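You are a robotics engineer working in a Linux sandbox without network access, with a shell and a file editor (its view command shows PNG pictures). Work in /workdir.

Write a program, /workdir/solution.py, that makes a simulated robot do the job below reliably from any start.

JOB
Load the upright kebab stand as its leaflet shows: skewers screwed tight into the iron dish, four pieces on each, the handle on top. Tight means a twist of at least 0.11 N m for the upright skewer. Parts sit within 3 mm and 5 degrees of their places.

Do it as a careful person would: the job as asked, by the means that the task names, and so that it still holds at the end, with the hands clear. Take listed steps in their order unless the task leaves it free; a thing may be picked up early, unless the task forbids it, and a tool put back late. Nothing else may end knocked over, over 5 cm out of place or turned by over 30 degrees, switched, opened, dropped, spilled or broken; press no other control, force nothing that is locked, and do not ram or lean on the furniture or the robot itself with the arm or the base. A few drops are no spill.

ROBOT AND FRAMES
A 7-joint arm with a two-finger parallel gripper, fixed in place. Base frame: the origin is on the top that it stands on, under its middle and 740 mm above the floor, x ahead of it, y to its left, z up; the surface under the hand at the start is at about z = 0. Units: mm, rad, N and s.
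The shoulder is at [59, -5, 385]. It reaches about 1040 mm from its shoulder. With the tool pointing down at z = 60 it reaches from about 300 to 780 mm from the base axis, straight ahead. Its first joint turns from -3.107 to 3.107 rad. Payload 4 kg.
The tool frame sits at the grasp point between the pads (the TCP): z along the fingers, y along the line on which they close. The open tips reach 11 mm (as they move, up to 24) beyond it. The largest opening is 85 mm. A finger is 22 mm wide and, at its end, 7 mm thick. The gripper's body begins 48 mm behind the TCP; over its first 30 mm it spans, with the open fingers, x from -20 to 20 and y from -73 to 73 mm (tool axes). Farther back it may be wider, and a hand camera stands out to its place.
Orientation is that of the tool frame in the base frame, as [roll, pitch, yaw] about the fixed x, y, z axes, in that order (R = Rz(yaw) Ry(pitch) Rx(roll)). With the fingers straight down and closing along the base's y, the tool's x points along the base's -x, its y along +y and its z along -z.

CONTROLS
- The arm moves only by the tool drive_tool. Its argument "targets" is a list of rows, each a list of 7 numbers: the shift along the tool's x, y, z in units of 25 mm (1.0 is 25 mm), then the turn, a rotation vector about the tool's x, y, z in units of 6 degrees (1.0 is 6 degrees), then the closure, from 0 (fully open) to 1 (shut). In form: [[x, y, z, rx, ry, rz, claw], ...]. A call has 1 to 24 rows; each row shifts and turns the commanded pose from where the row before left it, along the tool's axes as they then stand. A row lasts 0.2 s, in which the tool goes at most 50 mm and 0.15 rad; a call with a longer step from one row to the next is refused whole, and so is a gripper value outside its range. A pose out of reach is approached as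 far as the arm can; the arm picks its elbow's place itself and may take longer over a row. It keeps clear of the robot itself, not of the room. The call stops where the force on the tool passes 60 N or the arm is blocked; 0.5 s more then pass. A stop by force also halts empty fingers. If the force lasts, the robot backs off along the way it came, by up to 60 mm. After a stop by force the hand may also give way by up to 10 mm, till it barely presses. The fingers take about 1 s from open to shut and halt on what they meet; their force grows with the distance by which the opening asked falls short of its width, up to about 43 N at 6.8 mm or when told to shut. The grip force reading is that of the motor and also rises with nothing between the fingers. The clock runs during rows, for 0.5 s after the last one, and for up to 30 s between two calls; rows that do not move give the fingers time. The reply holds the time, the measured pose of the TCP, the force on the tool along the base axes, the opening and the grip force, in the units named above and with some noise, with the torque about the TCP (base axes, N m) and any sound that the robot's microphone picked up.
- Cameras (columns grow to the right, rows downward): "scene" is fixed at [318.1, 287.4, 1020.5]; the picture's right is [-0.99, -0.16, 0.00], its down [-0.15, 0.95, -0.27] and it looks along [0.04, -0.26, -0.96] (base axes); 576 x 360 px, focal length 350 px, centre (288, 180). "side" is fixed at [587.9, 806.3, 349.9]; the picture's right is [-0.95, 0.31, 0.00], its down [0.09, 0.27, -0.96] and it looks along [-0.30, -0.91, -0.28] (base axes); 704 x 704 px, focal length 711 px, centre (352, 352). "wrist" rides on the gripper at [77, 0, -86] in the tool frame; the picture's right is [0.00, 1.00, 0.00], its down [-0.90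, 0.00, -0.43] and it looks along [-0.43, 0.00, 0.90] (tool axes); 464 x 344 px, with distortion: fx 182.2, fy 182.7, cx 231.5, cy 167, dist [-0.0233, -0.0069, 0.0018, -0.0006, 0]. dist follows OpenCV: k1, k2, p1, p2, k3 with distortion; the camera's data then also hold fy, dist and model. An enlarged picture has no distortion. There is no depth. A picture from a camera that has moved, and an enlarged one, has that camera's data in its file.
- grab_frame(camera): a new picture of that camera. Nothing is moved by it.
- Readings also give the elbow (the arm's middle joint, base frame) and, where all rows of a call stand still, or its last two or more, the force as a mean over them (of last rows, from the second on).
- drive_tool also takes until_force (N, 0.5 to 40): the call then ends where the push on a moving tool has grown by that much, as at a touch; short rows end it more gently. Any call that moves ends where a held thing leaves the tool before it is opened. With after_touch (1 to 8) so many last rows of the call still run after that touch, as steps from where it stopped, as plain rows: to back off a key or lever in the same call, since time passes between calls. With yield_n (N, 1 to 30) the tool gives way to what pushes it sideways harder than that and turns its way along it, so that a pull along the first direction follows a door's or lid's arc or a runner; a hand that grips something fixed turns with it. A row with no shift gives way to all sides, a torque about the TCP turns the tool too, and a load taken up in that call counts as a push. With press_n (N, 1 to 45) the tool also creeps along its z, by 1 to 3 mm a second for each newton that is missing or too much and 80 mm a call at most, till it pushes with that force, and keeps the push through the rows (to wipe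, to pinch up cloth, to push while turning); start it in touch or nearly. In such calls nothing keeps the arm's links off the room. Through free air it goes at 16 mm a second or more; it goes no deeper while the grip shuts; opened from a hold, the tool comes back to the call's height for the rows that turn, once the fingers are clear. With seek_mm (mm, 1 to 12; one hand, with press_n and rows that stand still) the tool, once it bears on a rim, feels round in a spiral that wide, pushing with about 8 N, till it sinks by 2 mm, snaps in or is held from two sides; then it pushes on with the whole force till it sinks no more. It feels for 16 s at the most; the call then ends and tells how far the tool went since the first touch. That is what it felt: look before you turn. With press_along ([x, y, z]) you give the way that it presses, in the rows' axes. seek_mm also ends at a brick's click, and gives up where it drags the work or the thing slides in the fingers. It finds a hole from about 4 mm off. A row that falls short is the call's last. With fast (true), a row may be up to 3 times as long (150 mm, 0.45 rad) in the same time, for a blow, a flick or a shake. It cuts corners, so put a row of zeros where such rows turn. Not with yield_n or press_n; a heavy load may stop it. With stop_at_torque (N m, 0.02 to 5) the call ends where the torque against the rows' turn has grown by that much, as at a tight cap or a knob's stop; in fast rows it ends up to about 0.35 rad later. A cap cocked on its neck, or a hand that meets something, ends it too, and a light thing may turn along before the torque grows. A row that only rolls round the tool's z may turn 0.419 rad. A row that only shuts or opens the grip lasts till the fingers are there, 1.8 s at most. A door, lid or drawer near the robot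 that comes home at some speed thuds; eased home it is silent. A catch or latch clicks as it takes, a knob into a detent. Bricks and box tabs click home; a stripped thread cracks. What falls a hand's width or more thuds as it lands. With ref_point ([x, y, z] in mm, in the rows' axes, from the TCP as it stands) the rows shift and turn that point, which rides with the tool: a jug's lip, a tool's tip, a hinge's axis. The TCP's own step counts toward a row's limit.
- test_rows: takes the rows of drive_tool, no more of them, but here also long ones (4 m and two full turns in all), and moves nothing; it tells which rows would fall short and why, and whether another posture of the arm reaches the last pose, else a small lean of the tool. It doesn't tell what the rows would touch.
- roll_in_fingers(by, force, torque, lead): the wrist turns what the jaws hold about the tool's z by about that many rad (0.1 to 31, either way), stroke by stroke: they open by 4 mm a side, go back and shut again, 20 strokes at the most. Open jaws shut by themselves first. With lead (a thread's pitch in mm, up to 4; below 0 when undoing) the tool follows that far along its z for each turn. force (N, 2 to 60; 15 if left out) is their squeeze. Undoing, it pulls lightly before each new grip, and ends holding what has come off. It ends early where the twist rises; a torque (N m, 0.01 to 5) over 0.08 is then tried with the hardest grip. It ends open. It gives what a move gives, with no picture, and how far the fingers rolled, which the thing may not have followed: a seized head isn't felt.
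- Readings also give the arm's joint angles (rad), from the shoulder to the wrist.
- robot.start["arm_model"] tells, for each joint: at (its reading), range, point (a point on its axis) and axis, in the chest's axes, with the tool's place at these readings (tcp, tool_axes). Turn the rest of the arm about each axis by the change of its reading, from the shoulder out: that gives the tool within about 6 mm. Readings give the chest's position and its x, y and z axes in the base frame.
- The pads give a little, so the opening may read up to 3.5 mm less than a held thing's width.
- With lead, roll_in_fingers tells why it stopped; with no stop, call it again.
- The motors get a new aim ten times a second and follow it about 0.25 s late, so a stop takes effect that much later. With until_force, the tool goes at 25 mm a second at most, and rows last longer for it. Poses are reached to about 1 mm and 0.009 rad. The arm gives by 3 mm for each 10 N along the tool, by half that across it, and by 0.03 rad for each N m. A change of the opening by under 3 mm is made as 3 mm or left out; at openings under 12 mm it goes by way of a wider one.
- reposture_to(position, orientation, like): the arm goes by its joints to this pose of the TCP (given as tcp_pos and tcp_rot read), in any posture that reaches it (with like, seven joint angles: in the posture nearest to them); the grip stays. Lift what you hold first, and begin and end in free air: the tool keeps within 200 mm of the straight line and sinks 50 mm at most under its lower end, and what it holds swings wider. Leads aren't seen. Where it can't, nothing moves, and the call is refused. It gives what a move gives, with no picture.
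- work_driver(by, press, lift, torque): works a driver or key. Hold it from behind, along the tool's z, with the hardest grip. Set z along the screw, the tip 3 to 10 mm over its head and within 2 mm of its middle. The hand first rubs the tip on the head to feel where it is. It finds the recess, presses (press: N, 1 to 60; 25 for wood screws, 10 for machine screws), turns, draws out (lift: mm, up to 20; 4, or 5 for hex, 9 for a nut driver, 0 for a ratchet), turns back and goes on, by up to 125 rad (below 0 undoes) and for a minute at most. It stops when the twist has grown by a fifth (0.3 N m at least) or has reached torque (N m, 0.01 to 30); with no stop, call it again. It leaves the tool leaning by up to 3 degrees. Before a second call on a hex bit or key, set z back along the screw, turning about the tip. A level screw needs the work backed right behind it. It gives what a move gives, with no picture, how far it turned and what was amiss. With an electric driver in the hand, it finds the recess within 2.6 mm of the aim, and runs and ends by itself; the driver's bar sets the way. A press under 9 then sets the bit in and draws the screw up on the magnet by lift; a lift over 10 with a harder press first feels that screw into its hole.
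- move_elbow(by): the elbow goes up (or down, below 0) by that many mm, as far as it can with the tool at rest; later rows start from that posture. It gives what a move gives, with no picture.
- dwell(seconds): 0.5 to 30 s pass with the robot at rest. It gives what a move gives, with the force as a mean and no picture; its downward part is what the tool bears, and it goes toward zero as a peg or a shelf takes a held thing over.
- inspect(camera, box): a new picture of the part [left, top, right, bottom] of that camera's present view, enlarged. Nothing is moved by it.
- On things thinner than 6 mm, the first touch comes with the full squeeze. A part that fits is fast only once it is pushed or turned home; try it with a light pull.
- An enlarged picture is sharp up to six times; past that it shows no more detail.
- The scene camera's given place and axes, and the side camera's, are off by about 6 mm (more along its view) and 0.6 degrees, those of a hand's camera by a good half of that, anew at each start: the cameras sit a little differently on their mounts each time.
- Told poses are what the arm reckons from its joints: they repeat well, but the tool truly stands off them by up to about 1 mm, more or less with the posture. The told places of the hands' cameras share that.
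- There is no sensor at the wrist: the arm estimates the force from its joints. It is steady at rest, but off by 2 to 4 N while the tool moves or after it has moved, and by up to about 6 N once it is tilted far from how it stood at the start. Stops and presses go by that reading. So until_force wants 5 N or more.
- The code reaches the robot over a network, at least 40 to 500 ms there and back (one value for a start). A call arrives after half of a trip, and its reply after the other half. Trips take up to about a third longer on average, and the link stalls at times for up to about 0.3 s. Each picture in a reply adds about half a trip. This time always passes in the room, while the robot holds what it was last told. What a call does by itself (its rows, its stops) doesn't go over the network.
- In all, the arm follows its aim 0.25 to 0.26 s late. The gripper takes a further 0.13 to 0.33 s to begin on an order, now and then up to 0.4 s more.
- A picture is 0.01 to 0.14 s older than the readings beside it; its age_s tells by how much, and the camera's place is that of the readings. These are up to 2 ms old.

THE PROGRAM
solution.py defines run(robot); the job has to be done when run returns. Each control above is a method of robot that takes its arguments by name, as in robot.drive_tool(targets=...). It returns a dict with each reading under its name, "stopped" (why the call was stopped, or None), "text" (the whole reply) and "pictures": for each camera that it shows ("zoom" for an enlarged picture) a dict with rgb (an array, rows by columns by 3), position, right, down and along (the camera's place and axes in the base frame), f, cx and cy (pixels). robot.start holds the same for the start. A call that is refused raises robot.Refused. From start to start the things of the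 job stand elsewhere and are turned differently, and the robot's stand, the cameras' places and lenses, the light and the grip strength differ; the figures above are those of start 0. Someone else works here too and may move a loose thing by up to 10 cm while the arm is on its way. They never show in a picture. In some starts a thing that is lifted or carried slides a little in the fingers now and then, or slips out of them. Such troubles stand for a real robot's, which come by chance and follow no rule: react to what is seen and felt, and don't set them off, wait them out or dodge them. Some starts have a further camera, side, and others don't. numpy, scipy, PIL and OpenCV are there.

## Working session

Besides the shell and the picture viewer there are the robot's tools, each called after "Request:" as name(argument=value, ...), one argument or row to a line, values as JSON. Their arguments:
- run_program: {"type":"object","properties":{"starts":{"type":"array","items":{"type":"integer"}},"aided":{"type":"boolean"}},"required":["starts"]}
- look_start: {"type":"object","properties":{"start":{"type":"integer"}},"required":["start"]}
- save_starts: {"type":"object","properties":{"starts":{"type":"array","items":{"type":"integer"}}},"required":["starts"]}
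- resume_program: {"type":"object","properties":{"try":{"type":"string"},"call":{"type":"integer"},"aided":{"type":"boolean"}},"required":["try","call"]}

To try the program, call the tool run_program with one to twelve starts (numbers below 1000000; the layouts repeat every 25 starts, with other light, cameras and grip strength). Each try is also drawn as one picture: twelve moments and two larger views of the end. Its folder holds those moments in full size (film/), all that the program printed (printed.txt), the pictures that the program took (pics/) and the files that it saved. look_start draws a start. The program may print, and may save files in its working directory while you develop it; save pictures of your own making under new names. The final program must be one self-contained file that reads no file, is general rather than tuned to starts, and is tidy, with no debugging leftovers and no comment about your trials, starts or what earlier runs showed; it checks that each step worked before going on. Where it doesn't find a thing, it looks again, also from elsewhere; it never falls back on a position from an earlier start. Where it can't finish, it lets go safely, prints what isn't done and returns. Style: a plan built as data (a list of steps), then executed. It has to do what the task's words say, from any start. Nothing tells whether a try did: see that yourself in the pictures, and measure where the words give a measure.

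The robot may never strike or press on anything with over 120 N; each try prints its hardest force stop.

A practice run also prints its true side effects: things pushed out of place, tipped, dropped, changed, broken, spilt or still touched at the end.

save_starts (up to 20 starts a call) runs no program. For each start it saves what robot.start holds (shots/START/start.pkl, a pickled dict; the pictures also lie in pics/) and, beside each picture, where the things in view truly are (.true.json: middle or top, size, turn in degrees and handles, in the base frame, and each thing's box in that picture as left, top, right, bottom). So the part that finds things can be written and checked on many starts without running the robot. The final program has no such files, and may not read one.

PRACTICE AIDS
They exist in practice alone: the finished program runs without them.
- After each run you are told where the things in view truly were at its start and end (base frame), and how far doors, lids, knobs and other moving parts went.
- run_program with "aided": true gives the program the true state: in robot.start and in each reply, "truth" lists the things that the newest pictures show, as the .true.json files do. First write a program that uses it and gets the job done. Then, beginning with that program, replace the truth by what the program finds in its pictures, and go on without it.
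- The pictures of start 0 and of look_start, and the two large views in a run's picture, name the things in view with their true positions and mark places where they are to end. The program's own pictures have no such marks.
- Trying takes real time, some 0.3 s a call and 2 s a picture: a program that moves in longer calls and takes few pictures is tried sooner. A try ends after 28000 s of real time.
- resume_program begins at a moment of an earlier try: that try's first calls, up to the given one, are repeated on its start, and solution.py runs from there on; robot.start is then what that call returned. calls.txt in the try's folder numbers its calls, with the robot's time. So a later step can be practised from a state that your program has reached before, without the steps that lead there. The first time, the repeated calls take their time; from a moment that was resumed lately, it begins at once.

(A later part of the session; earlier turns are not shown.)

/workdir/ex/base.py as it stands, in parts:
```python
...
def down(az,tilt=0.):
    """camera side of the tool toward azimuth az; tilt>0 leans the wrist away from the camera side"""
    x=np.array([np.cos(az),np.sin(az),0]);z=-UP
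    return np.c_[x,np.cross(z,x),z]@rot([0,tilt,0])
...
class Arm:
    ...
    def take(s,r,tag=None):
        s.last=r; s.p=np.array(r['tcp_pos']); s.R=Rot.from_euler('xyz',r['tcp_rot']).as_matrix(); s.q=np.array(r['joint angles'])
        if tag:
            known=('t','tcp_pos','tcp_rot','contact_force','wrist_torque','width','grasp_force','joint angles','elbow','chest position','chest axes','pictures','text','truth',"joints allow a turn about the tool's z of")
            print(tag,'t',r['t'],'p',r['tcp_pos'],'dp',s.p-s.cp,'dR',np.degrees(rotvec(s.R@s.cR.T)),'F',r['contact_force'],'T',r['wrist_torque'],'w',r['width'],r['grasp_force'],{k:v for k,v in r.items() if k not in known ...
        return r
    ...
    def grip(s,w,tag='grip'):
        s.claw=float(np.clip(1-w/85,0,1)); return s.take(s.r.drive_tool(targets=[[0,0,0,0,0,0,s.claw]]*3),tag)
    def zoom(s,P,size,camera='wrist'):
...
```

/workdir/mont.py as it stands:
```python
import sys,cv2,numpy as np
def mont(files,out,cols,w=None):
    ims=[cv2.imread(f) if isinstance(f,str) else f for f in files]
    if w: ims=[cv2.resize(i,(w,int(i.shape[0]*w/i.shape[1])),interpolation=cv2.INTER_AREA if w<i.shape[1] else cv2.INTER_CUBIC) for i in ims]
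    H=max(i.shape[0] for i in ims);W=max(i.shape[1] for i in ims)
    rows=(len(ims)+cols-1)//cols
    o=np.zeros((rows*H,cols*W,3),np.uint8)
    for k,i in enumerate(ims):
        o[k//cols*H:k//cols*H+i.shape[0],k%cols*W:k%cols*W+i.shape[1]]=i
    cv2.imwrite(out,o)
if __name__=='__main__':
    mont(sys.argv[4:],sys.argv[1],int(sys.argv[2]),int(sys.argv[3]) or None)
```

View /workdir/v/a.png

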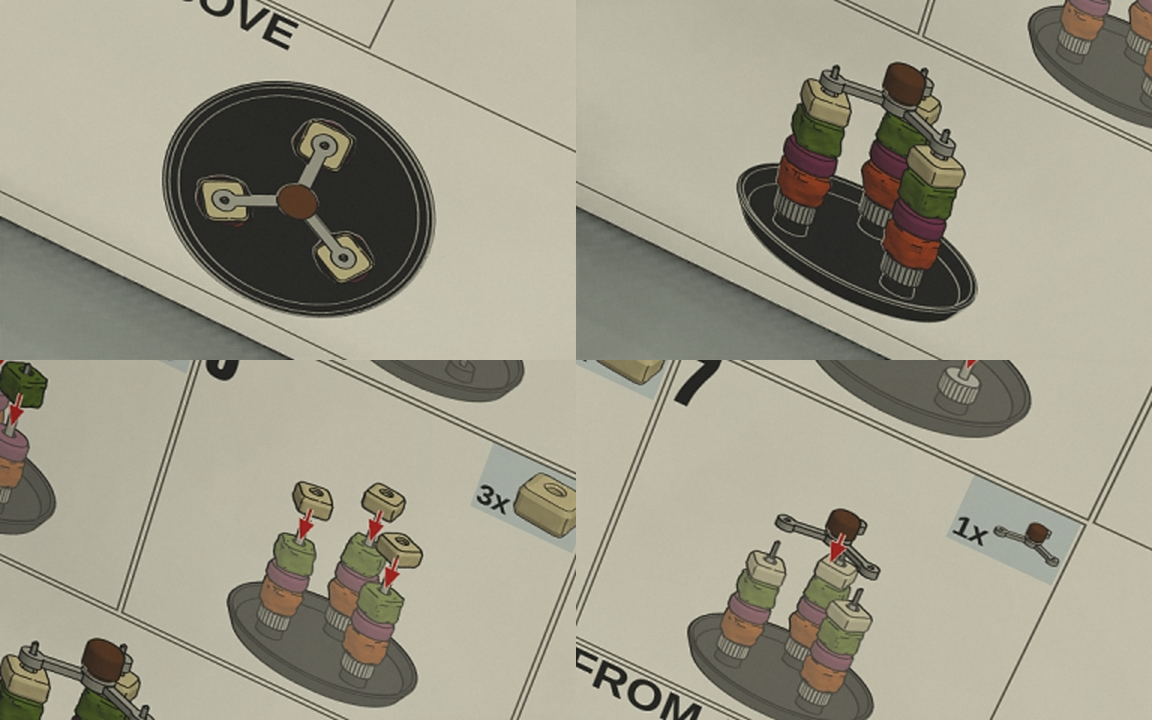

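```bash
cd /workdir; python3 -c "
import cv2,numpy as np,glob
im=cv2.imread(sorted(glob.glob('runs/006_start2/pics/*zoom.png'))[0])
src=np.float32([[325,145],[225,200],[343,258]])
a=np.radians([90,210,330]);dst=np.float32(np.c_[400+200*np.cos(a),400-200*np.sin(a)])
o=cv2.warpAffine(im,cv2.getAffineTransform(src,dst),(800,800),flags=cv2.INTER_CUBIC)
cv2.imwrite('v/a.png',o[100:620,120:680])
"
```

```text
(no output)
```

View /workdir/v/a.png

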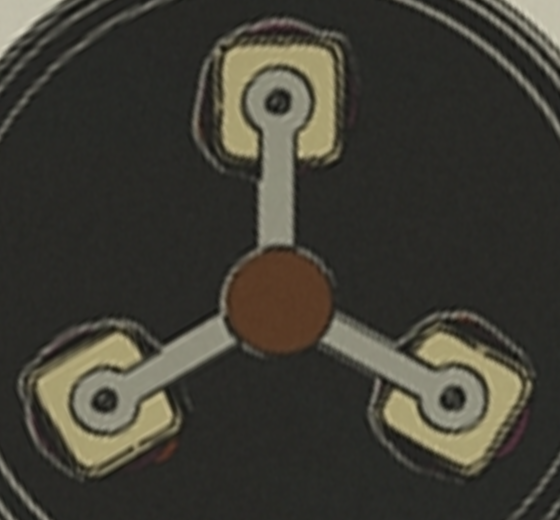

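```bash
cd /workdir; cat > ex/e4.py <<'EOF'
def run(robot):
    a=Arm(robot)
    def go(*x,**k): return a.go(*x,tag=None,**k)
    tr=robot.start['truth']
    a.grip(0,None); empty=a.last['grasp_force']
    sk=np.array([170,-208,146.]); stud=np.array([342+48*np.cos(np.radians(44)),-119+48*np.sin(np.radians(44)),27])
    go([a.p[0],a.p[1],340])
    go([330,-150,320],down(np.radians(-100 if a.q[6]<0 else 60)))
    go([300,-200,300],down(np.radians(0)))
    go(sk+[0,0,60]); a.grip(30,None)
    go(sk+[0,0,-22],step=20); a.grip(0,None); full=a.last['grasp_force']
    go(a.cp+[0,0,50],step=15); go(stud+[0,0,110+25]); go(a.cp,down(np.radians(70)));go(a.cp,down(np.radians(130)))
    go(stud+[0,0,110+3],step=10)
    go(stud+[0,0,110-12],step=2,until_force=8,still=0)
    z0=a.p[2]
    def turn(ang,n,lead=1,**k):
        rows=[[0,0,lead*ang/n/6.283/25,0,0,np.degrees(ang/n)/6,a.claw]]*n+[[0,0,0,0,0,0,a.claw]]*2
        return a.take(robot.drive_tool(targets=rows,**k))
    log=[]
    for k in range(4):
        for j in range(5):
            r=turn(1.0,5); log.append(round(r['wrist_torque'][2],2))
        log.append('|')
        a.grip(20,None); turn(-5.0,14,0); log.append(('open',a.last['wrist_torque'][2])); a.grip(0,None); log.append(('shut',a.last['wrist_torque'][2]))
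    a.grip(20,None)
    for j in range(2): r=turn(0.5,4,0); log.append(('free',r['wrist_torque'][2]))
    r=robot.roll_in_fingers(by=2.0,force=20,torque=0.16,lead=1.0)
    print('empty',empty,'full',full,'z',z0,a.p[2],log,r['stopped'])
EOF
cat ex/base.py ex/e4.py > solution.py
```

```text
(no output)
```

Request:
run_program(
  starts=[0,25,50,75],
  aided=true,
)

```text
start 0: the program ran to its end; ended at 130 s after 50 calls; force stops 0; side effects: none; picture: runs/007_start0/film.png
truly, at the start (base frame, mm): iron drip dish middle [342.0, -119.0, 14.0], turned -46.0 degrees; orange tikka cube middle [520.0, 161.0, 26.0], turned -168.0 degrees; orange tikka cube middle [490.0, 43.0, 26.0], turned -87.0 degrees; orange tikka cube middle [384.0, 185.0, 18.0], turned -115.0 degrees; onion chunk middle [462.0, 290.0, 9.0], turned -140.0 degrees; onion chunk middle [370.0, 53.0, 9.0], turned 140.0 degrees; onion chunk middle [570.0, -52.0, 15.0], turned -29.0 degrees; green tikka cube middle [618.0, 172.0, 16.0], turned 133.0 degrees; green tikka cube middle [653.0, 135.0, 14.0], turned -146.0 degrees; green tikka cube middle [314.0, 91.0, 14.0], turned -62.0 degrees; paneer cube middle [518.0, 262.0, 13.0], turned 170.0 degrees; paneer cube middle [654.0, -26.0, 10.0], turned -23.0 degrees; paneer cube middle [410.0, -18.0, 10.0], turned 52.0 degrees; three-armed handle middle [109.0, -331.0, 16.0], turned 135.0 degrees; upright skewer middle [140.0, -145.0, 80.0], turned -155.0 degrees; upright skewer middle [170.0, -208.0, 80.0], turned -155.0 degrees
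truly, at the end (base frame, mm): iron drip dish middle [343.0, -118.0, 14.0], turned -46.0 degrees; orange tikka cube middle [520.0, 161.0, 26.0], turned -168.0 degrees; orange tikka cube middle [490.0, 43.0, 26.0], turned -87.0 degrees; orange tikka cube middle [384.0, 185.0, 18.0], turned -115.0 degrees; onion chunk middle [462.0, 290.0, 9.0], turned -140.0 degrees; onion chunk middle [370.0, 53.0, 9.0], turned 140.0 degrees; onion chunk middle [570.0, -52.0, 15.0], turned -29.0 degrees; green tikka cube middle [618.0, 172.0, 16.0], turned 133.0 degrees; green tikka cube middle [653.0, 135.0, 14.0], turned -146.0 degrees; green tikka cube middle [314.0, 91.0, 14.0], turned -62.0 degrees; paneer cube middle [518.0, 262.0, 13.0], turned 170.0 degrees; paneer cube middle [654.0, -26.0, 10.0], turned -23.0 degrees; paneer cube middle [410.0, -18.0, 10.0], turned 52.0 degrees; three-armed handle middle [109.0, -331.0, 16.0], turned 135.0 degrees; upright skewer middle [140.0, -145.0, 80.0], turned -155.0 degrees; upright skewer middle [377.0, -85.0, 84.0], turned -12.0 degrees
empty 30.6 full 42.6 z 131.8 131.8 [0.06, 0.12, 0.06, -0.04, 0.01, '|', ('open', -0.16), ('shut', -0.15), -0.15, -0.01, -0.07, 0.01, 0.01, '|', ('open', -0.15), ('shut', -0.15), -0.04, -0.21, -0.06, -0.06, -0.08, '|', ('open', -0.01), ('shut', -0.03), -0.03, -0.14, -0.12, 0.01, -0.02, '|', ('open', -0.02), ('shut', -0.04), ('free', 0.01), ('free', 0.05)] None

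start 25: the program ran to its end; ended at 130 s after 50 calls; force stops 0; side effects: none; picture: runs/007_start25/film.png
truly, at the start (base frame, mm): iron drip dish middle [342.0, -120.0, 14.0], turned -46.0 degrees; orange tikka cube middle [520.0, 161.0, 26.0], turned -168.0 degrees; orange tikka cube middle [490.0, 43.0, 26.0], turned -87.0 degrees; orange tikka cube middle [384.0, 185.0, 18.0], turned -115.0 degrees; onion chunk middle [463.0, 290.0, 9.0], turned -140.0 degrees; onion chunk middle [370.0, 53.0, 9.0], turned 140.0 degrees; onion chunk middle [570.0, -52.0, 15.0], turned -29.0 degrees; green tikka cube middle [618.0, 172.0, 16.0], turned 133.0 degrees; green tikka cube middle [653.0, 135.0, 14.0], turned -146.0 degrees; green tikka cube middle [314.0, 90.0, 14.0], turned -62.0 degrees; paneer cube middle [518.0, 262.0, 13.0], turned 170.0 degrees; paneer cube middle [654.0, -26.0, 10.0], turned -23.0 degrees; paneer cube middle [410.0, -18.0, 10.0], turned 52.0 degrees; three-armed handle middle [109.0, -331.0, 16.0], turned 135.0 degrees; upright skewer middle [140.0, -145.0, 80.0], turned -155.0 degrees; upright skewer middle [170.0, -208.0, 80.0], turned -155.0 degrees
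truly, at the end (base frame, mm): iron drip dish middle [343.0, -117.0, 14.0], turned -46.0 degrees; orange tikka cube middle [520.0, 161.0, 26.0], turned -168.0 degrees; orange tikka cube middle [490.0, 43.0, 26.0], turned -87.0 degrees; orange tikka cube middle [384.0, 185.0, 18.0], turned -115.0 degrees; onion chunk middle [463.0, 290.0, 9.0], turned -140.0 degrees; onion chunk middle [370.0, 53.0, 9.0], turned 140.0 degrees; onion chunk middle [570.0, -52.0, 15.0], turned -29.0 degrees; green tikka cube middle [618.0, 172.0, 16.0], turned 133.0 degrees; green tikka cube middle [653.0, 135.0, 14.0], turned -146.0 degrees; green tikka cube middle [314.0, 90.0, 14.0], turned -62.0 degrees; paneer cube middle [518.0, 262.0, 13.0], turned 170.0 degrees; paneer cube middle [654.0, -26.0, 10.0], turned -23.0 degrees; paneer cube middle [410.0, -18.0, 10.0], turned 52.0 degrees; three-armed handle middle [109.0, -331.0, 16.0], turned 135.0 degrees; upright skewer middle [140.0, -145.0, 80.0], turned -155.0 degrees; upright skewer middle [376.0, -85.0, 85.0], turned -177.0 degrees
empty 21.8 full 27.6 z 137.0 136.8 [0.05, 0.01, 0.25, 0.16, 0.12, '|', ('open', 0.14), ('shut', 0.06), 0.11, -0.14, 0.02, 0.11, 0.13, '|', ('open', 0.12), ('shut', 0.17), 0.04, -0.02, 0.06, 0.07, 0.02, '|', ('open', 0.08), ('shut', 0.08), 0.11, 0.07, 0.03, 0.03, 0.13, '|', ('open', 0.15), ('shut', 0.08), ('free', 0.03), ('free', 0.11)] None

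start 50: the program ran to its end; ended at 132 s after 50 calls; force stops 0; side effects: none; picture: runs/007_start50/film.png
truly, at the start (base frame, mm): iron drip dish middle [342.0, -120.0, 14.0], turned -46.0 degrees; orange tikka cube middle [520.0, 161.0, 26.0], turned -168.0 degrees; orange tikka cube middle [490.0, 43.0, 26.0], turned -87.0 degrees; orange tikka cube middle [384.0, 185.0, 18.0], turned -115.0 degrees; onion chunk middle [463.0, 290.0, 9.0], turned -140.0 degrees; onion chunk middle [370.0, 53.0, 9.0], turned 140.0 degrees; onion chunk middle [570.0, -52.0, 15.0], turned -29.0 degrees; green tikka cube middle [618.0, 172.0, 16.0], turned 133.0 degrees; green tikka cube middle [653.0, 135.0, 14.0], turned -146.0 degrees; green tikka cube middle [314.0, 90.0, 14.0], turned -62.0 degrees; paneer cube middle [518.0, 262.0, 13.0], turned 170.0 degrees; paneer cube middle [654.0, -26.0, 10.0], turned -23.0 degrees; paneer cube middle [410.0, -18.0, 10.0], turned 52.0 degrees; three-armed handle middle [109.0, -331.0, 16.0], turned 135.0 degrees; upright skewer middle [140.0, -145.0, 80.0], turned -155.0 degrees; upright skewer middle [170.0, -208.0, 80.0], turned -155.0 degrees
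truly, at the end (base frame, mm): iron drip dish middle [343.0, -117.0, 14.0], turned -46.0 degrees; orange tikka cube middle [520.0, 161.0, 26.0], turned -168.0 degrees; orange tikka cube middle [490.0, 43.0, 26.0], turned -87.0 degrees; orange tikka cube middle [384.0, 185.0, 18.0], turned -115.0 degrees; onion chunk middle [463.0, 290.0, 9.0], turned -140.0 degrees; onion chunk middle [370.0, 53.0, 9.0], turned 140.0 degrees; onion chunk middle [570.0, -52.0, 15.0], turned -29.0 degrees; green tikka cube middle [618.0, 172.0, 16.0], turned 133.0 degrees; green tikka cube middle [653.0, 135.0, 14.0], turned -146.0 degrees; green tikka cube middle [314.0, 90.0, 14.0], turned -62.0 degrees; paneer cube middle [518.0, 262.0, 13.0], turned 170.0 degrees; paneer cube middle [654.0, -26.0, 10.0], turned -23.0 degrees; paneer cube middle [410.0, -18.0, 10.0], turned 52.0 degrees; three-armed handle middle [109.0, -331.0, 16.0], turned 135.0 degrees; upright skewer middle [140.0, -145.0, 80.0], turned -155.0 degrees; upright skewer middle [377.0, -85.0, 84.0], turned -4.0 degrees
empty 17.0 full 20.9 z 130.5 130.5 [-0.13, -0.11, -0.09, -0.09, -0.23, '|', ('open', -0.23), ('shut', -0.24), -0.17, 0.0, -0.06, -0.11, -0.22, '|', ('open', -0.07), ('shut', -0.08), -0.15, -0.2, -0.2, -0.16, -0.37, '|', ('open', -0.17), ('shut', -0.18), -0.24, -0.17, -0.2, -0.3, -0.22, '|', ('open', 0.02), ('shut', -0.01), ('free', -0.07), ('free', -0.06)] None

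start 75: the program ran to its end; ended at 121 s after 50 calls; force stops 0; side effects: none; picture: runs/007_start75/film.png
truly, at the start (base frame, mm): iron drip dish middle [342.0, -120.0, 14.0], turned -46.0 degrees; orange tikka cube middle [520.0, 161.0, 26.0], turned -168.0 degrees; orange tikka cube middle [490.0, 43.0, 26.0], turned -87.0 degrees; orange tikka cube middle [384.0, 185.0, 18.0], turned -115.0 degrees; onion chunk middle [463.0, 290.0, 9.0], turned -140.0 degrees; onion chunk middle [370.0, 53.0, 9.0], turned 140.0 degrees; onion chunk middle [570.0, -52.0, 15.0], turned -29.0 degrees; green tikka cube middle [618.0, 172.0, 16.0], turned 133.0 degrees; green tikka cube middle [653.0, 135.0, 14.0], turned -146.0 degrees; green tikka cube middle [314.0, 90.0, 14.0], turned -62.0 degrees; paneer cube middle [518.0, 262.0, 13.0], turned 170.0 degrees; paneer cube middle [654.0, -26.0, 10.0], turned -23.0 degrees; paneer cube middle [410.0, -18.0, 10.0], turned 52.0 degrees; three-armed handle middle [109.0, -331.0, 16.0], turned 135.0 degrees; upright skewer middle [140.0, -145.0, 80.0], turned -155.0 degrees; upright skewer middle [170.0, -208.0, 80.0], turned -155.0 degrees
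truly, at the end (base frame, mm): iron drip dish middle [342.0, -120.0, 14.0], turned -46.0 degrees; orange tikka cube middle [520.0, 161.0, 26.0], turned -168.0 degrees; orange tikka cube middle [490.0, 43.0, 26.0], turned -87.0 degrees; orange tikka cube middle [384.0, 185.0, 18.0], turned -115.0 degrees; onion chunk middle [463.0, 290.0, 9.0], turned -140.0 degrees; onion chunk middle [370.0, 53.0, 9.0], turned 140.0 degrees; onion chunk middle [570.0, -52.0, 15.0], turned -29.0 degrees; green tikka cube middle [618.0, 172.0, 16.0], turned 133.0 degrees; green tikka cube middle [653.0, 135.0, 14.0], turned -146.0 degrees; green tikka cube middle [314.0, 90.0, 14.0], turned -62.0 degrees; paneer cube middle [518.0, 262.0, 13.0], turned 170.0 degrees; paneer cube middle [654.0, -26.0, 10.0], turned -23.0 degrees; paneer cube middle [410.0, -18.0, 10.0], turned 52.0 degrees; three-armed handle middle [109.0, -331.0, 16.0], turned 135.0 degrees; upright skewer middle [140.0, -145.0, 80.0], turned -155.0 degrees; upright skewer middle [427.0, -25.0, 19.0], turned -55.0 degrees
empty 34.4 full 43.5 z 138.0 137.9 [0.08, -0.1, -0.02, 0.01, -0.07, '|', ('open', -0.07), ('shut', -0.07), 0.05, 0.11, -0.07, -0.02, 0.04, '|', ('open', 0.07), ('shut', 0.08), 0.0, 0.11, -0.01, 0.01, -0.09, '|', ('open', 0.06), ('shut', 0.06), 0.02, 0.0, -0.14, 0.08, -0.01, '|', ('open', -0.01), ('shut', -0.02), ('free', 0.05), ('free', -0.07)] the jaws are shut, and hold nothing
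```

```bash
cd /workdir; cat > ex/e5.py <<'EOF'
def run(robot):
    a=Arm(robot)
    def go(*x,**k): return a.go(*x,tag=None,**k)
    go([450,-100,330],down(np.radians(-100)));go([420,100,260],down(np.radians(-14)))
    go([420,150,200]); a.grip(0,None)
    a.zoom(a.p+[0,0,110],330,'side'); a.zoom(a.p+[0,0,260],600,'side')
    go([420,150,200],down(np.radians(76))); a.zoom(a.p+[0,0,110],330,'side')
    a.grip(45,None); a.zoom(a.p+[0,0,110],330,'side')
    a.grip(85,None); a.zoom(a.p+[0,0,110],330,'side')
    for w in (85,60,45,30,15):
        a.grip(w,None); a.zoom(a.p,130)
    pickle.dump(a.log,open('log.pkl','wb'))
EOF
cat ex/base.py ex/e5.py > solution.py
```

```text
(no output)
```

Request:
run_program(
  starts=[0],
)

```text
start 0: the program ran to its end; ended at 27 s after 22 calls; force stops 0; side effects: none; picture: runs/008_start0/film.png
truly, at the start (base frame, mm): iron drip dish middle [342.0, -119.0, 14.0], turned -46.0 degrees; orange tikka cube middle [520.0, 161.0, 26.0], turned -168.0 degrees; orange tikka cube middle [490.0, 43.0, 26.0], turned -87.0 degrees; orange tikka cube middle [384.0, 185.0, 18.0], turned -115.0 degrees; onion chunk middle [462.0, 290.0, 9.0], turned -140.0 degrees; onion chunk middle [370.0, 53.0, 9.0], turned 140.0 degrees; onion chunk middle [570.0, -52.0, 15.0], turned -29.0 degrees; green tikka cube middle [618.0, 172.0, 16.0], turned 133.0 degrees; green tikka cube middle [653.0, 135.0, 14.0], turned -146.0 degrees; green tikka cube middle [314.0, 91.0, 14.0], turned -62.0 degrees; paneer cube middle [518.0, 262.0, 13.0], turned 170.0 degrees; paneer cube middle [654.0, -26.0, 10.0], turned -23.0 degrees; paneer cube middle [410.0, -18.0, 10.0], turned 52.0 degrees; three-armed handle middle [109.0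, -331.0, 16.0], turned 135.0 degrees; upright skewer middle [140.0, -145.0, 80.0], turned -155.0 degrees; upright skewer middle [170.0, -208.0, 80.0], turned -155.0 degrees
truly, at the end (base frame, mm): iron drip dish middle [342.0, -119.0, 14.0], turned -46.0 degrees; orange tikka cube middle [520.0, 161.0, 26.0], turned -168.0 degrees; orange tikka cube middle [490.0, 43.0, 26.0], turned -87.0 degrees; orange tikka cube middle [384.0, 185.0, 18.0], turned -115.0 degrees; onion chunk middle [462.0, 290.0, 9.0], turned -140.0 degrees; onion chunk middle [370.0, 53.0, 9.0], turned 140.0 degrees; onion chunk middle [570.0, -52.0, 15.0], turned -29.0 degrees; green tikka cube middle [618.0, 172.0, 16.0], turned 133.0 degrees; green tikka cube middle [653.0, 135.0, 14.0], turned -146.0 degrees; green tikka cube middle [314.0, 91.0, 14.0], turned -62.0 degrees; paneer cube middle [518.0, 262.0, 13.0], turned 170.0 degrees; paneer cube middle [654.0, -26.0, 10.0], turned -23.0 degrees; paneer cube middle [410.0, -18.0, 10.0], turned 52.0 degrees; three-armed handle middle [109.0, -331.0, 16.0], turned 135.0 degrees; upright skewer middle [140.0, -145.0, 80.0], turned -155.0 degrees; upright skewer middle [170.0, -208.0, 80.0], turned -155.0 degrees
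```

```bash
cd /workdir; cat > m2.py <<'EOF'
import pickle,cv2,numpy as np
from mont import mont
L=pickle.load(open('runs/008_start0/log.pkl','rb'))
def proj(c,p):
    q=np.array(p)-c['position']; return np.stack([q@c['right'],q@c['down']],-1)/(q@c['along'])[...,None]*c['f']+[c['cx'],c['cy']]
ims=[]
for i,ax in ((0,0),(3,1),(4,1)):
    e=L[i]; c=e['pic']
    g=np.arange(-130,130,.5); z=np.arange(-260,50,.5)
    G,Z=np.meshgrid(g,z); T=np.zeros(G.shape+(3,)); T[...,ax]=G; T[...,2]=Z
    uv=proj(c,T@e['R'].T+e['p']).astype(np.float32)
    im=cv2.remap(c['rgb'][:,:,::-1],uv[...,0],uv[...,1],cv2.INTER_LINEAR)
    im=(255*(im/255.)**0.6).astype(np.uint8)
    for v in range(-120,121,20):
        cv2.line(im,((v+130)*2,0),((v+130)*2,620),(0,200,255) if v==0 else (200,150,0),1); cv2.putText(im,str(v),((v+130)*2-12,612),0,0.35,(0,0,255),1)
    for v in range(-260,41,20):
        cv2.line(im,(0,(v+260)*2),(520,(v+260)*2),(0,200,255) if v==0 else (200,150,0),1); cv2.putText(im,str(v),(0,(v+260)*2),0,0.4,(0,0,255),1)
    ims.append(im)
mont(ims,'v/a.png',3)
EOF
python3 m2.py
```

```text
(no output)
```

View /workdir/v/a.png

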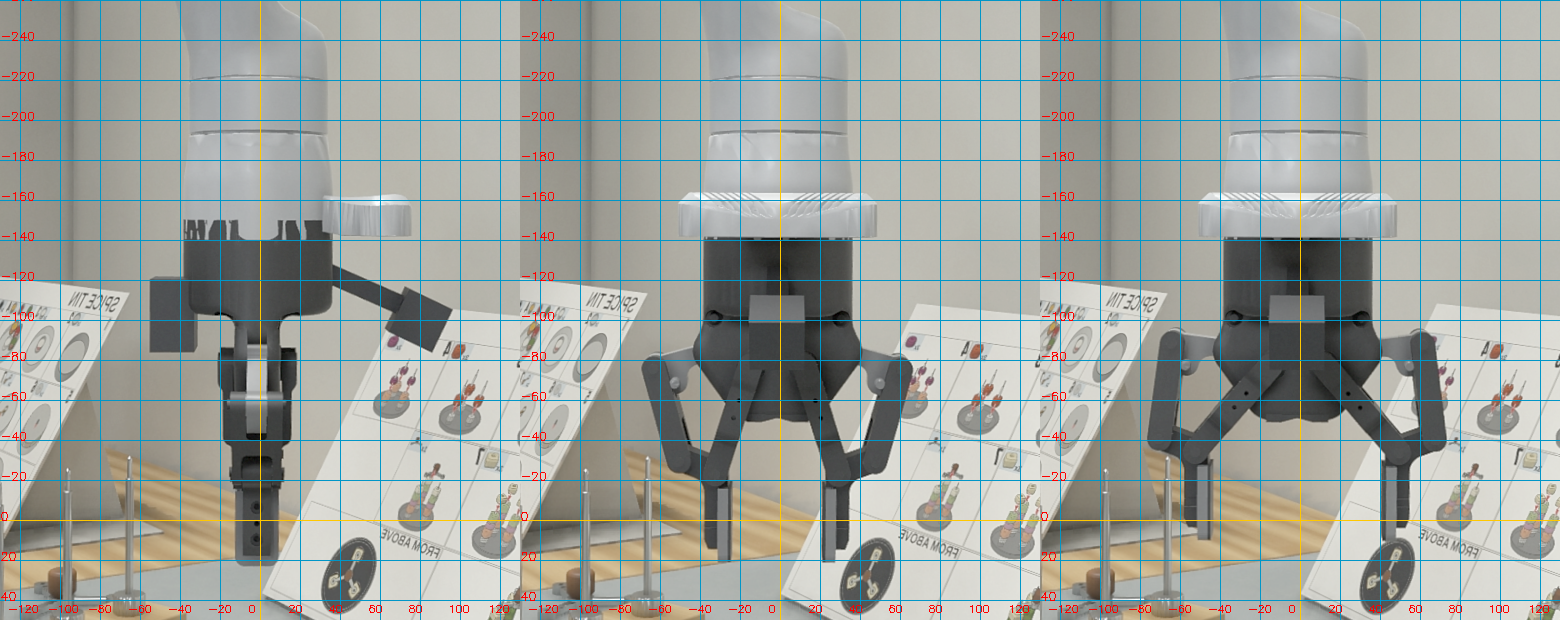

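```bash
cd /workdir; tail -1 runs/007_start50/calls.txt; cat > ex/e6.py <<'EOF'
def run(robot):
    a=Arm(robot)
    def go(*x,**k): return a.go(*x,tag=None,**k)
    def tr():
        r=robot.grab_frame(camera='side')
        return [(t['centre'],t['yaw'],t['tilt']) for t in r['truth'] if ('skewer' in t['name'] and t['centre'][0]>250) or 'dish' in t['name']]
    S=np.array([a.p[0],a.p[1],26.]); print(S,a.q,a.last['width'])
    a.grip(38,None); go(a.p+[0,0,120])
    az=np.radians(70); th=np.radians(-37)
    go(a.cp,down(az)); R=down(az,th); go(S+[0,0,170]-R[:,2]*13.5,R)
    a.go(S-R[:,2]*13.5,step=10,until_force=10,still=0)
    a.zoom(S+[0,0,50],250,'side'); a.zoom(S,70)
    print(tr())
    def Tz(): r=a.take(robot.dwell(seconds=1)); return r['wrist_torque'][2], r['mean force'], r['wrist_torque'], r.get('sound') or r.get('heard')
    for k in range(3):
        t0=Tz(); a.grip(0,None); print('shut',a.last['width'],a.last['grasp_force'],t0,Tz())
        for j in range(3):
            az-=np.radians(5); R=down(az,th); r=go(S-R[:,2]*13.5,R); print('  turn',Tz()[:2],tr(),[k for k in r if 'sound' in k or 'hear' in k],r['stopped'])
        t0=Tz(); a.grip(38,None); print('open',t0,Tz(),tr())
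    print(a.last['text'])
EOF
cat ex/base.py ex/e6.py > solution.py
```

```text
50 132.0 s roll_in_fingers
```

Request:
resume_program(
  try="runs/007_start50",
  call=50,
  aided=true,
)

```text
start 50: the program ran to its end; ended at 211 s after 58 calls; force stops 0; side effects: none; picture: runs/009_start50/film.png
truly, at the start (base frame, mm): iron drip dish middle [342.0, -120.0, 14.0], turned -46.0 degrees; orange tikka cube middle [520.0, 161.0, 26.0], turned -168.0 degrees; orange tikka cube middle [490.0, 43.0, 26.0], turned -87.0 degrees; orange tikka cube middle [384.0, 185.0, 18.0], turned -115.0 degrees; onion chunk middle [463.0, 290.0, 9.0], turned -140.0 degrees; onion chunk middle [370.0, 53.0, 9.0], turned 140.0 degrees; onion chunk middle [570.0, -52.0, 15.0], turned -29.0 degrees; green tikka cube middle [618.0, 172.0, 16.0], turned 133.0 degrees; green tikka cube middle [653.0, 135.0, 14.0], turned -146.0 degrees; green tikka cube middle [314.0, 90.0, 14.0], turned -62.0 degrees; paneer cube middle [518.0, 262.0, 13.0], turned 170.0 degrees; paneer cube middle [654.0, -26.0, 10.0], turned -23.0 degrees; paneer cube middle [410.0, -18.0, 10.0], turned 52.0 degrees; three-armed handle middle [109.0, -331.0, 16.0], turned 135.0 degrees; upright skewer middle [140.0, -145.0, 80.0], turned -155.0 degrees; upright skewer middle [170.0, -208.0, 80.0], turned -155.0 degrees
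truly, at the end (base frame, mm): iron drip dish middle [341.0, -115.0, 14.0], turned -50.0 degrees; orange tikka cube middle [520.0, 161.0, 26.0], turned -168.0 degrees; orange tikka cube middle [490.0, 43.0, 26.0], turned -87.0 degrees; orange tikka cube middle [384.0, 185.0, 18.0], turned -115.0 degrees; onion chunk middle [463.0, 290.0, 9.0], turned -140.0 degrees; onion chunk middle [370.0, 53.0, 9.0], turned 140.0 degrees; onion chunk middle [570.0, -52.0, 15.0], turned -29.0 degrees; green tikka cube middle [618.0, 172.0, 16.0], turned 133.0 degrees; green tikka cube middle [653.0, 135.0, 14.0], turned -146.0 degrees; green tikka cube middle [314.0, 90.0, 14.0], turned -62.0 degrees; paneer cube middle [518.0, 262.0, 13.0], turned 170.0 degrees; paneer cube middle [654.0, -26.0, 10.0], turned -23.0 degrees; paneer cube middle [410.0, -18.0, 10.0], turned 52.0 degrees; three-armed handle middle [109.0, -331.0, 16.0], turned 135.0 degrees; upright skewer middle [140.0, -145.0, 80.0], turned -155.0 degrees; upright skewer middle [378.0, -85.0, 84.0], turned -31.0 degrees
[378.5, -78.2, 36.9] dp [-0.48 -1.43  0.12] dR [-0.28 -0.22  0.01] F [2.3, 1.6, 0.4] T [0.05, 0.81, -0.17] w 38.2 0.2 {}
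[([343.0, -117.0, 14.0], -46.0, 0), ([377.0, -85.0, 84.0], -4.0, 0)]
shut 26.6 20.8 (-0.15, [2.32, 1.55, 0.4], [0.06, 0.82, -0.15], None) (-0.2, [3.92, 0.34, 0.88], [0.09, 0.69, -0.2], None)
  turn (-0.11, [4.22, 0.26, 1.72]) [([343.0, -117.0, 14.0], -46.0, 0), ([377.0, -84.0, 84.0], -8.0, 0)] [] None
  turn (-0.14, [1.66, 0.18, 1.33]) [([343.0, -117.0, 14.0], -46.0, 0), ([377.0, -84.0, 84.0], -13.0, 0)] [] None
  turn (-0.1, [1.73, 1.32, 0.1]) [([343.0, -117.0, 14.0], -46.0, 0), ([377.0, -84.0, 84.0], -17.0, 0)] [] None
open (-0.09, [1.67, 1.3, 0.11], [0.14, 0.61, -0.09], None) (-0.06, [1.54, 1.37, 0.02], [0.14, 0.6, -0.06], None) [([343.0, -117.0, 14.0], -46.0, 0), ([377.0, -84.0, 84.0], -17.0, 0)]
shut 26.3 20.8 (-0.06, [1.51, 1.39, 0.0], [0.14, 0.6, -0.06], None) (-0.09, [1.57, 1.39, 0.03], [0.11, 0.61, -0.09], None)
  turn (-0.03, [1.85, 1.82, 0.66]) [([343.0, -117.0, 14.0], -46.0, 0), ([377.0, -84.0, 84.0], -22.0, 0)] [] None
  turn (0.05, [1.02, 1.67, 0.34]) [([343.0, -117.0, 14.0], -46.0, 0), ([377.0, -84.0, 84.0], -26.0, 0)] [] None
  turn (0.14, [4.26, 0.31, 1.1]) [([342.0, -116.0, 14.0], -48.0, 0), ([377.0, -85.0, 84.0], -28.0, 0)] [] None
open (0.1, [4.97, 0.28, 1.11], [0.09, 0.5, 0.1], None) (-0.18, [0.96, 1.22, 1.24], [0.12, 0.46, -0.18], None) [([342.0, -116.0, 14.0], -48.0, 0), ([377.0, -85.0, 84.0], -28.0, 0)]
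shut 27.4 21.1 (-0.19, [0.95, 1.25, 1.24], [0.13, 0.47, -0.19], None) (-0.16, [2.86, -0.91, 1.72], [0.17, 0.46, -0.16], None)
  turn (0.19, [3.71, 2.85, 0.89]) [([341.0, -115.0, 14.0], -50.0, 0), ([377.0, -84.0, 84.0], -30.0, 0)] [] None
  turn (0.26, [-0.19, 2.09, 0.95]) [([341.0, -115.0, 14.0], -50.0, 0), ([377.0, -85.0, 84.0], -31.0, 0)] [] None
  turn (0.1, [2.26, 0.89, 1.35]) [([341.0, -115.0, 14.0], -50.0, 0), ([378.0, -85.0, 84.0], -31.0, 0)] [] None
open (0.09, [2.58, 0.79, 1.36], [0.06, 0.35, 0.09], None) (-0.01, [0.16, 1.2, 0.9], [-0.1, 0.33, -0.01], None) [([341.0, -115.0, 14.0], -50.0, 0), ([378.0, -85.0, 84.0], -31.0, 0)]
t: 210.8
tcp_pos: [383.5, -81.9, 37.3]
tcp_rot: [3.14, 0.651, 0.434]
contact_force: [0.2, 1.2, 0.9]
mean force: [0.16, 1.2, 0.9]
wrist_torque: [-0.1, 0.33, -0.01]
width: 38.2
grasp_force: 0.1
joint angles: [-0.354, 1.213, -0.569, 1.641, 0.805, 1.25, -0.23]
elbow: [426.0, -142.1, 534.9]
chest position: [-0.1, -0.0, 384.8]
chest axes: [[1.0, 0.0, 0.0], [0.0, 1.0, 0.0], [0.0, 0.0, 1.0]]
```

```bash
cd /workdir; f=(runs/009_start50/pics/*zoom*.png); python3 mont.py v/a.png 2 500 ${f[@]: -2}
```

```text
(no output)
```

View /workdir/v/a.png

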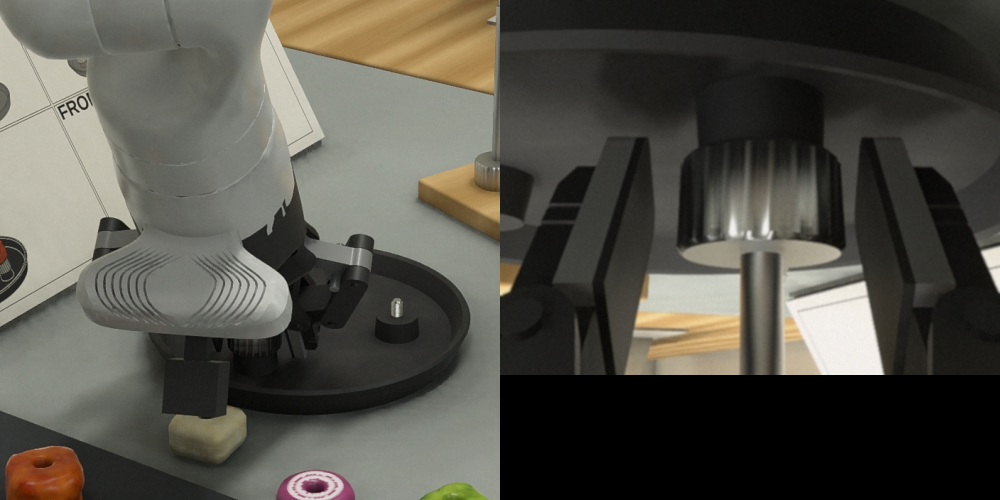

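```bash
cd /workdir; cat > ex/e7.py <<'EOF'
def run(robot):
    a=Arm(robot)
    def go(*x,**k): return a.go(*x,tag=None,**k)
    def tr():
        r=robot.grab_frame(camera='wrist')
        return [(t['centre'][2],t['yaw']) for t in r['truth'] if ('skewer' in t['name'] and t['centre'][0]>250) or 'dish' in t['name']]
    S=np.array([a.p[0],a.p[1],26.])
    a.grip(38,None); go(a.p+[0,0,120])
    az=np.radians(40); th=np.radians(-37)
    go(a.cp,down(az)); R=down(az,th); go(S+[0,0,170]-R[:,2]*13.5,R)
    go(S-R[:,2]*13.5,step=10,until_force=10,still=0)
    def Tz(): r=a.take(robot.dwell(seconds=.5)); return r['wrist_torque'][2]
    def turn(d,dz=0,**k):
        nonlocal az
        az+=np.radians(d); R=down(az,th); r=go(S-R[:,2]*13.5-[0,0,dz],R,**k)
        extra=[l for l in r['text'].split('\n') if 'sound' in l or 'hear' in l or 'stop' in l or 'crack' in l]
        if extra: print(extra)
        return r
    print(tr())
    a.grip(0,None); turn(15); turn(15); a.grip(38,None); print('undone',tr())
    for k in range(11):
        t0=Tz(); a.grip(0,None); t1=Tz(); r=turn(-5); t2=r['wrist_torque'][2]; t3=Tz(); a.grip(38,None); t4=a.last['wrist_torque'][2]
        print(k,t0,t1,'turned',t2,t3,'open',t4,'diff',round(t2-t4,2),tr())
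    turn(50)
    for k in range(3):
        a.grip(0,None); r=turn(0,dz=4*(k+1)); r=turn(-10,dz=4*(k+1)); t2=r['wrist_torque'][2]; F=r['contact_force']; a.grip(38,None); t4=a.last['wrist_torque'][2]
        print('pressed',F,'diff',round(t2-t4,2),tr()); turn(0)
EOF
cat ex/base.py ex/e7.py > solution.py
```

```text
(no output)
```

Request:
resume_program(
  try="runs/007_start0",
  call=50,
  aided=true,
)

```text
start 0: the program ran to its end; ended at 268 s after 107 calls; force stops 0; side effects: none; picture: runs/010_start0/film.png
truly, at the start (base frame, mm): iron drip dish middle [342.0, -119.0, 14.0], turned -46.0 degrees; orange tikka cube middle [520.0, 161.0, 26.0], turned -168.0 degrees; orange tikka cube middle [490.0, 43.0, 26.0], turned -87.0 degrees; orange tikka cube middle [384.0, 185.0, 18.0], turned -115.0 degrees; onion chunk middle [462.0, 290.0, 9.0], turned -140.0 degrees; onion chunk middle [370.0, 53.0, 9.0], turned 140.0 degrees; onion chunk middle [570.0, -52.0, 15.0], turned -29.0 degrees; green tikka cube middle [618.0, 172.0, 16.0], turned 133.0 degrees; green tikka cube middle [653.0, 135.0, 14.0], turned -146.0 degrees; green tikka cube middle [314.0, 91.0, 14.0], turned -62.0 degrees; paneer cube middle [518.0, 262.0, 13.0], turned 170.0 degrees; paneer cube middle [654.0, -26.0, 10.0], turned -23.0 degrees; paneer cube middle [410.0, -18.0, 10.0], turned 52.0 degrees; three-armed handle middle [109.0, -331.0, 16.0], turned 135.0 degrees; upright skewer middle [140.0, -145.0, 80.0], turned -155.0 degrees; upright skewer middle [170.0, -208.0, 80.0], turned -155.0 degrees
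truly, at the end (base frame, mm): iron drip dish middle [342.0, -117.0, 14.0], turned -47.0 degrees; orange tikka cube middle [520.0, 161.0, 26.0], turned -168.0 degrees; orange tikka cube middle [490.0, 43.0, 26.0], turned -87.0 degrees; orange tikka cube middle [384.0, 185.0, 18.0], turned -115.0 degrees; onion chunk middle [462.0, 290.0, 9.0], turned -140.0 degrees; onion chunk middle [370.0, 53.0, 9.0], turned 140.0 degrees; onion chunk middle [570.0, -52.0, 15.0], turned -29.0 degrees; green tikka cube middle [618.0, 172.0, 16.0], turned 133.0 degrees; green tikka cube middle [653.0, 135.0, 14.0], turned -146.0 degrees; green tikka cube middle [314.0, 91.0, 14.0], turned -62.0 degrees; paneer cube middle [518.0, 262.0, 13.0], turned 170.0 degrees; paneer cube middle [654.0, -26.0, 10.0], turned -23.0 degrees; paneer cube middle [410.0, -18.0, 10.0], turned 52.0 degrees; three-armed handle middle [109.0, -331.0, 16.0], turned 135.0 degrees; upright skewer middle [140.0, -145.0, 80.0], turned -155.0 degrees; upright skewer middle [377.0, -85.0, 84.0], turned -27.0 degrees
[(14.0, -46.0), (84.0, -12.0)]
undone [(14.0, -46.0), (84.0, 18.0)]
0 0.12 0.13 turned 0.03 0.02 open 0.01 diff 0.02 [(14.0, -46.0), (84.0, 13.0)]
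1 0.0 0.01 turned -0.08 -0.07 open -0.07 diff -0.01 [(14.0, -46.0), (84.0, 8.0)]
2 -0.05 -0.05 turned 0.11 0.11 open 0.11 diff 0.0 [(14.0, -46.0), (84.0, 3.0)]
3 0.12 0.13 turned 0.22 0.22 open 0.21 diff 0.01 [(14.0, -46.0), (84.0, -2.0)]
4 0.19 0.21 turned 0.18 0.16 open 0.14 diff 0.04 [(14.0, -46.0), (84.0, -7.0)]
5 0.13 0.16 turned 0.11 0.1 open 0.02 diff 0.09 [(14.0, -46.0), (84.0, -12.0)]
6 0.01 0.03 turned 0.12 0.1 open 0.03 diff 0.09 [(14.0, -46.0), (84.0, -17.0)]
7 0.04 0.04 turned 0.12 0.12 open -0.03 diff 0.15 [(14.0, -46.0), (84.0, -21.0)]
8 -0.04 -0.05 turned 0.34 0.32 open 0.15 diff 0.19 [(14.0, -46.0), (84.0, -26.0)]
9 0.12 0.13 turned 0.42 0.41 open 0.13 diff 0.29 [(14.0, -47.0), (84.0, -27.0)]
10 0.12 0.2 turned 0.16 0.12 open -0.03 diff 0.19 [(14.0, -47.0), (84.0, -27.0)]
pressed [0.3, 0.3, 9.6] diff 0.22 [(14.0, -47.0), (84.0, -27.0)]
pressed [-2.1, 0.4, 19.1] diff 0.35 [(14.0, -47.0), (84.0, -27.0)]
pressed [-1.7, 1.4, 24.1] diff 0.43 [(14.0, -47.0), (84.0, -27.0)]
```

```bash
cd /workdir
python3 - <<'EOF'
import pickle,cv2,numpy as np
from mont import mont
ims=[]
for s in (0,7,19,12):
    st=pickle.load(open(f'shots/{s}/start.pkl','rb')); c=st['pictures']['scene']
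    X,Y=np.meshgrid(np.arange(-300,350,1.5),np.arange(400,-250,-1.5))
    q=np.stack([X,Y,X*0+105],-1)-c['position']
    u=(q@c['right'])/(q@c['along'])*c['f']+c['cx']; v=(q@c['down'])/(q@c['along'])*c['f']+c['cy']
    im=cv2.remap(c['rgb'][:,:,::-1],u.astype('f'),v.astype('f'),cv2.INTER_CUBIC)
    for k in range(-300,401,100):
        cv2.line(im,(int((k+300)/1.5),0),(int((k+300)/1.5),500),(0,255,255) if k==0 else (200,150,0),1);cv2.line(im,(0,int((400-k)/1.5)),(500,int((400-k)/1.5)),(0,255,255) if k==0 else (200,150,0),1)
    ims.append(im)
mont(ims,'v/a.png',4)
st=pickle.load(open('shots/0/start.pkl','rb'))
def ray(c,u,v): return c['along']+c['right']*(u-c['cx'])/c['f']+c['down']*(v-c['cy'])/c['f']
def tri(obs):
    A=0;b=0
    for n,u,v in obs:
        c=st['pictures'][n];d=ray(c,u,v);d/=np.linalg.norm(d);M=np.eye(3)-np.outer(d,d);A=A+M;b=b+M@c['position']
    return np.linalg.solve(A,b).round()
print('TL',tri([('scene',166,56),('side',37.5,210)]),'BL',tri([('scene',222,143),('side',142,416)]),'BR',tri([('scene',326,68),('side',305,339)]))
print('plate',tri([('scene',374,139),('side',454,311)]),tri([('scene',364,264),('side',597,379)]))
print('slate',[tri([('scene',a,b),('side',c,d)]) for a,b,c,d in [(176,187,53,481),(234,147,186,413),(287,217,370,451),(226,260,268,542)]])
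EOF
```

```text
TL [ 688. -181.  271.] BL [579. -70.  19.] BR [ 293. -379.   15.]
plate [ 135. -112.  113.] [134. 227. 116.]
slate [array([677.,  88.,  21.]), array([532., -60.,  23.]), array([345., 125.,  22.]), array([492., 271.,  21.])]
```

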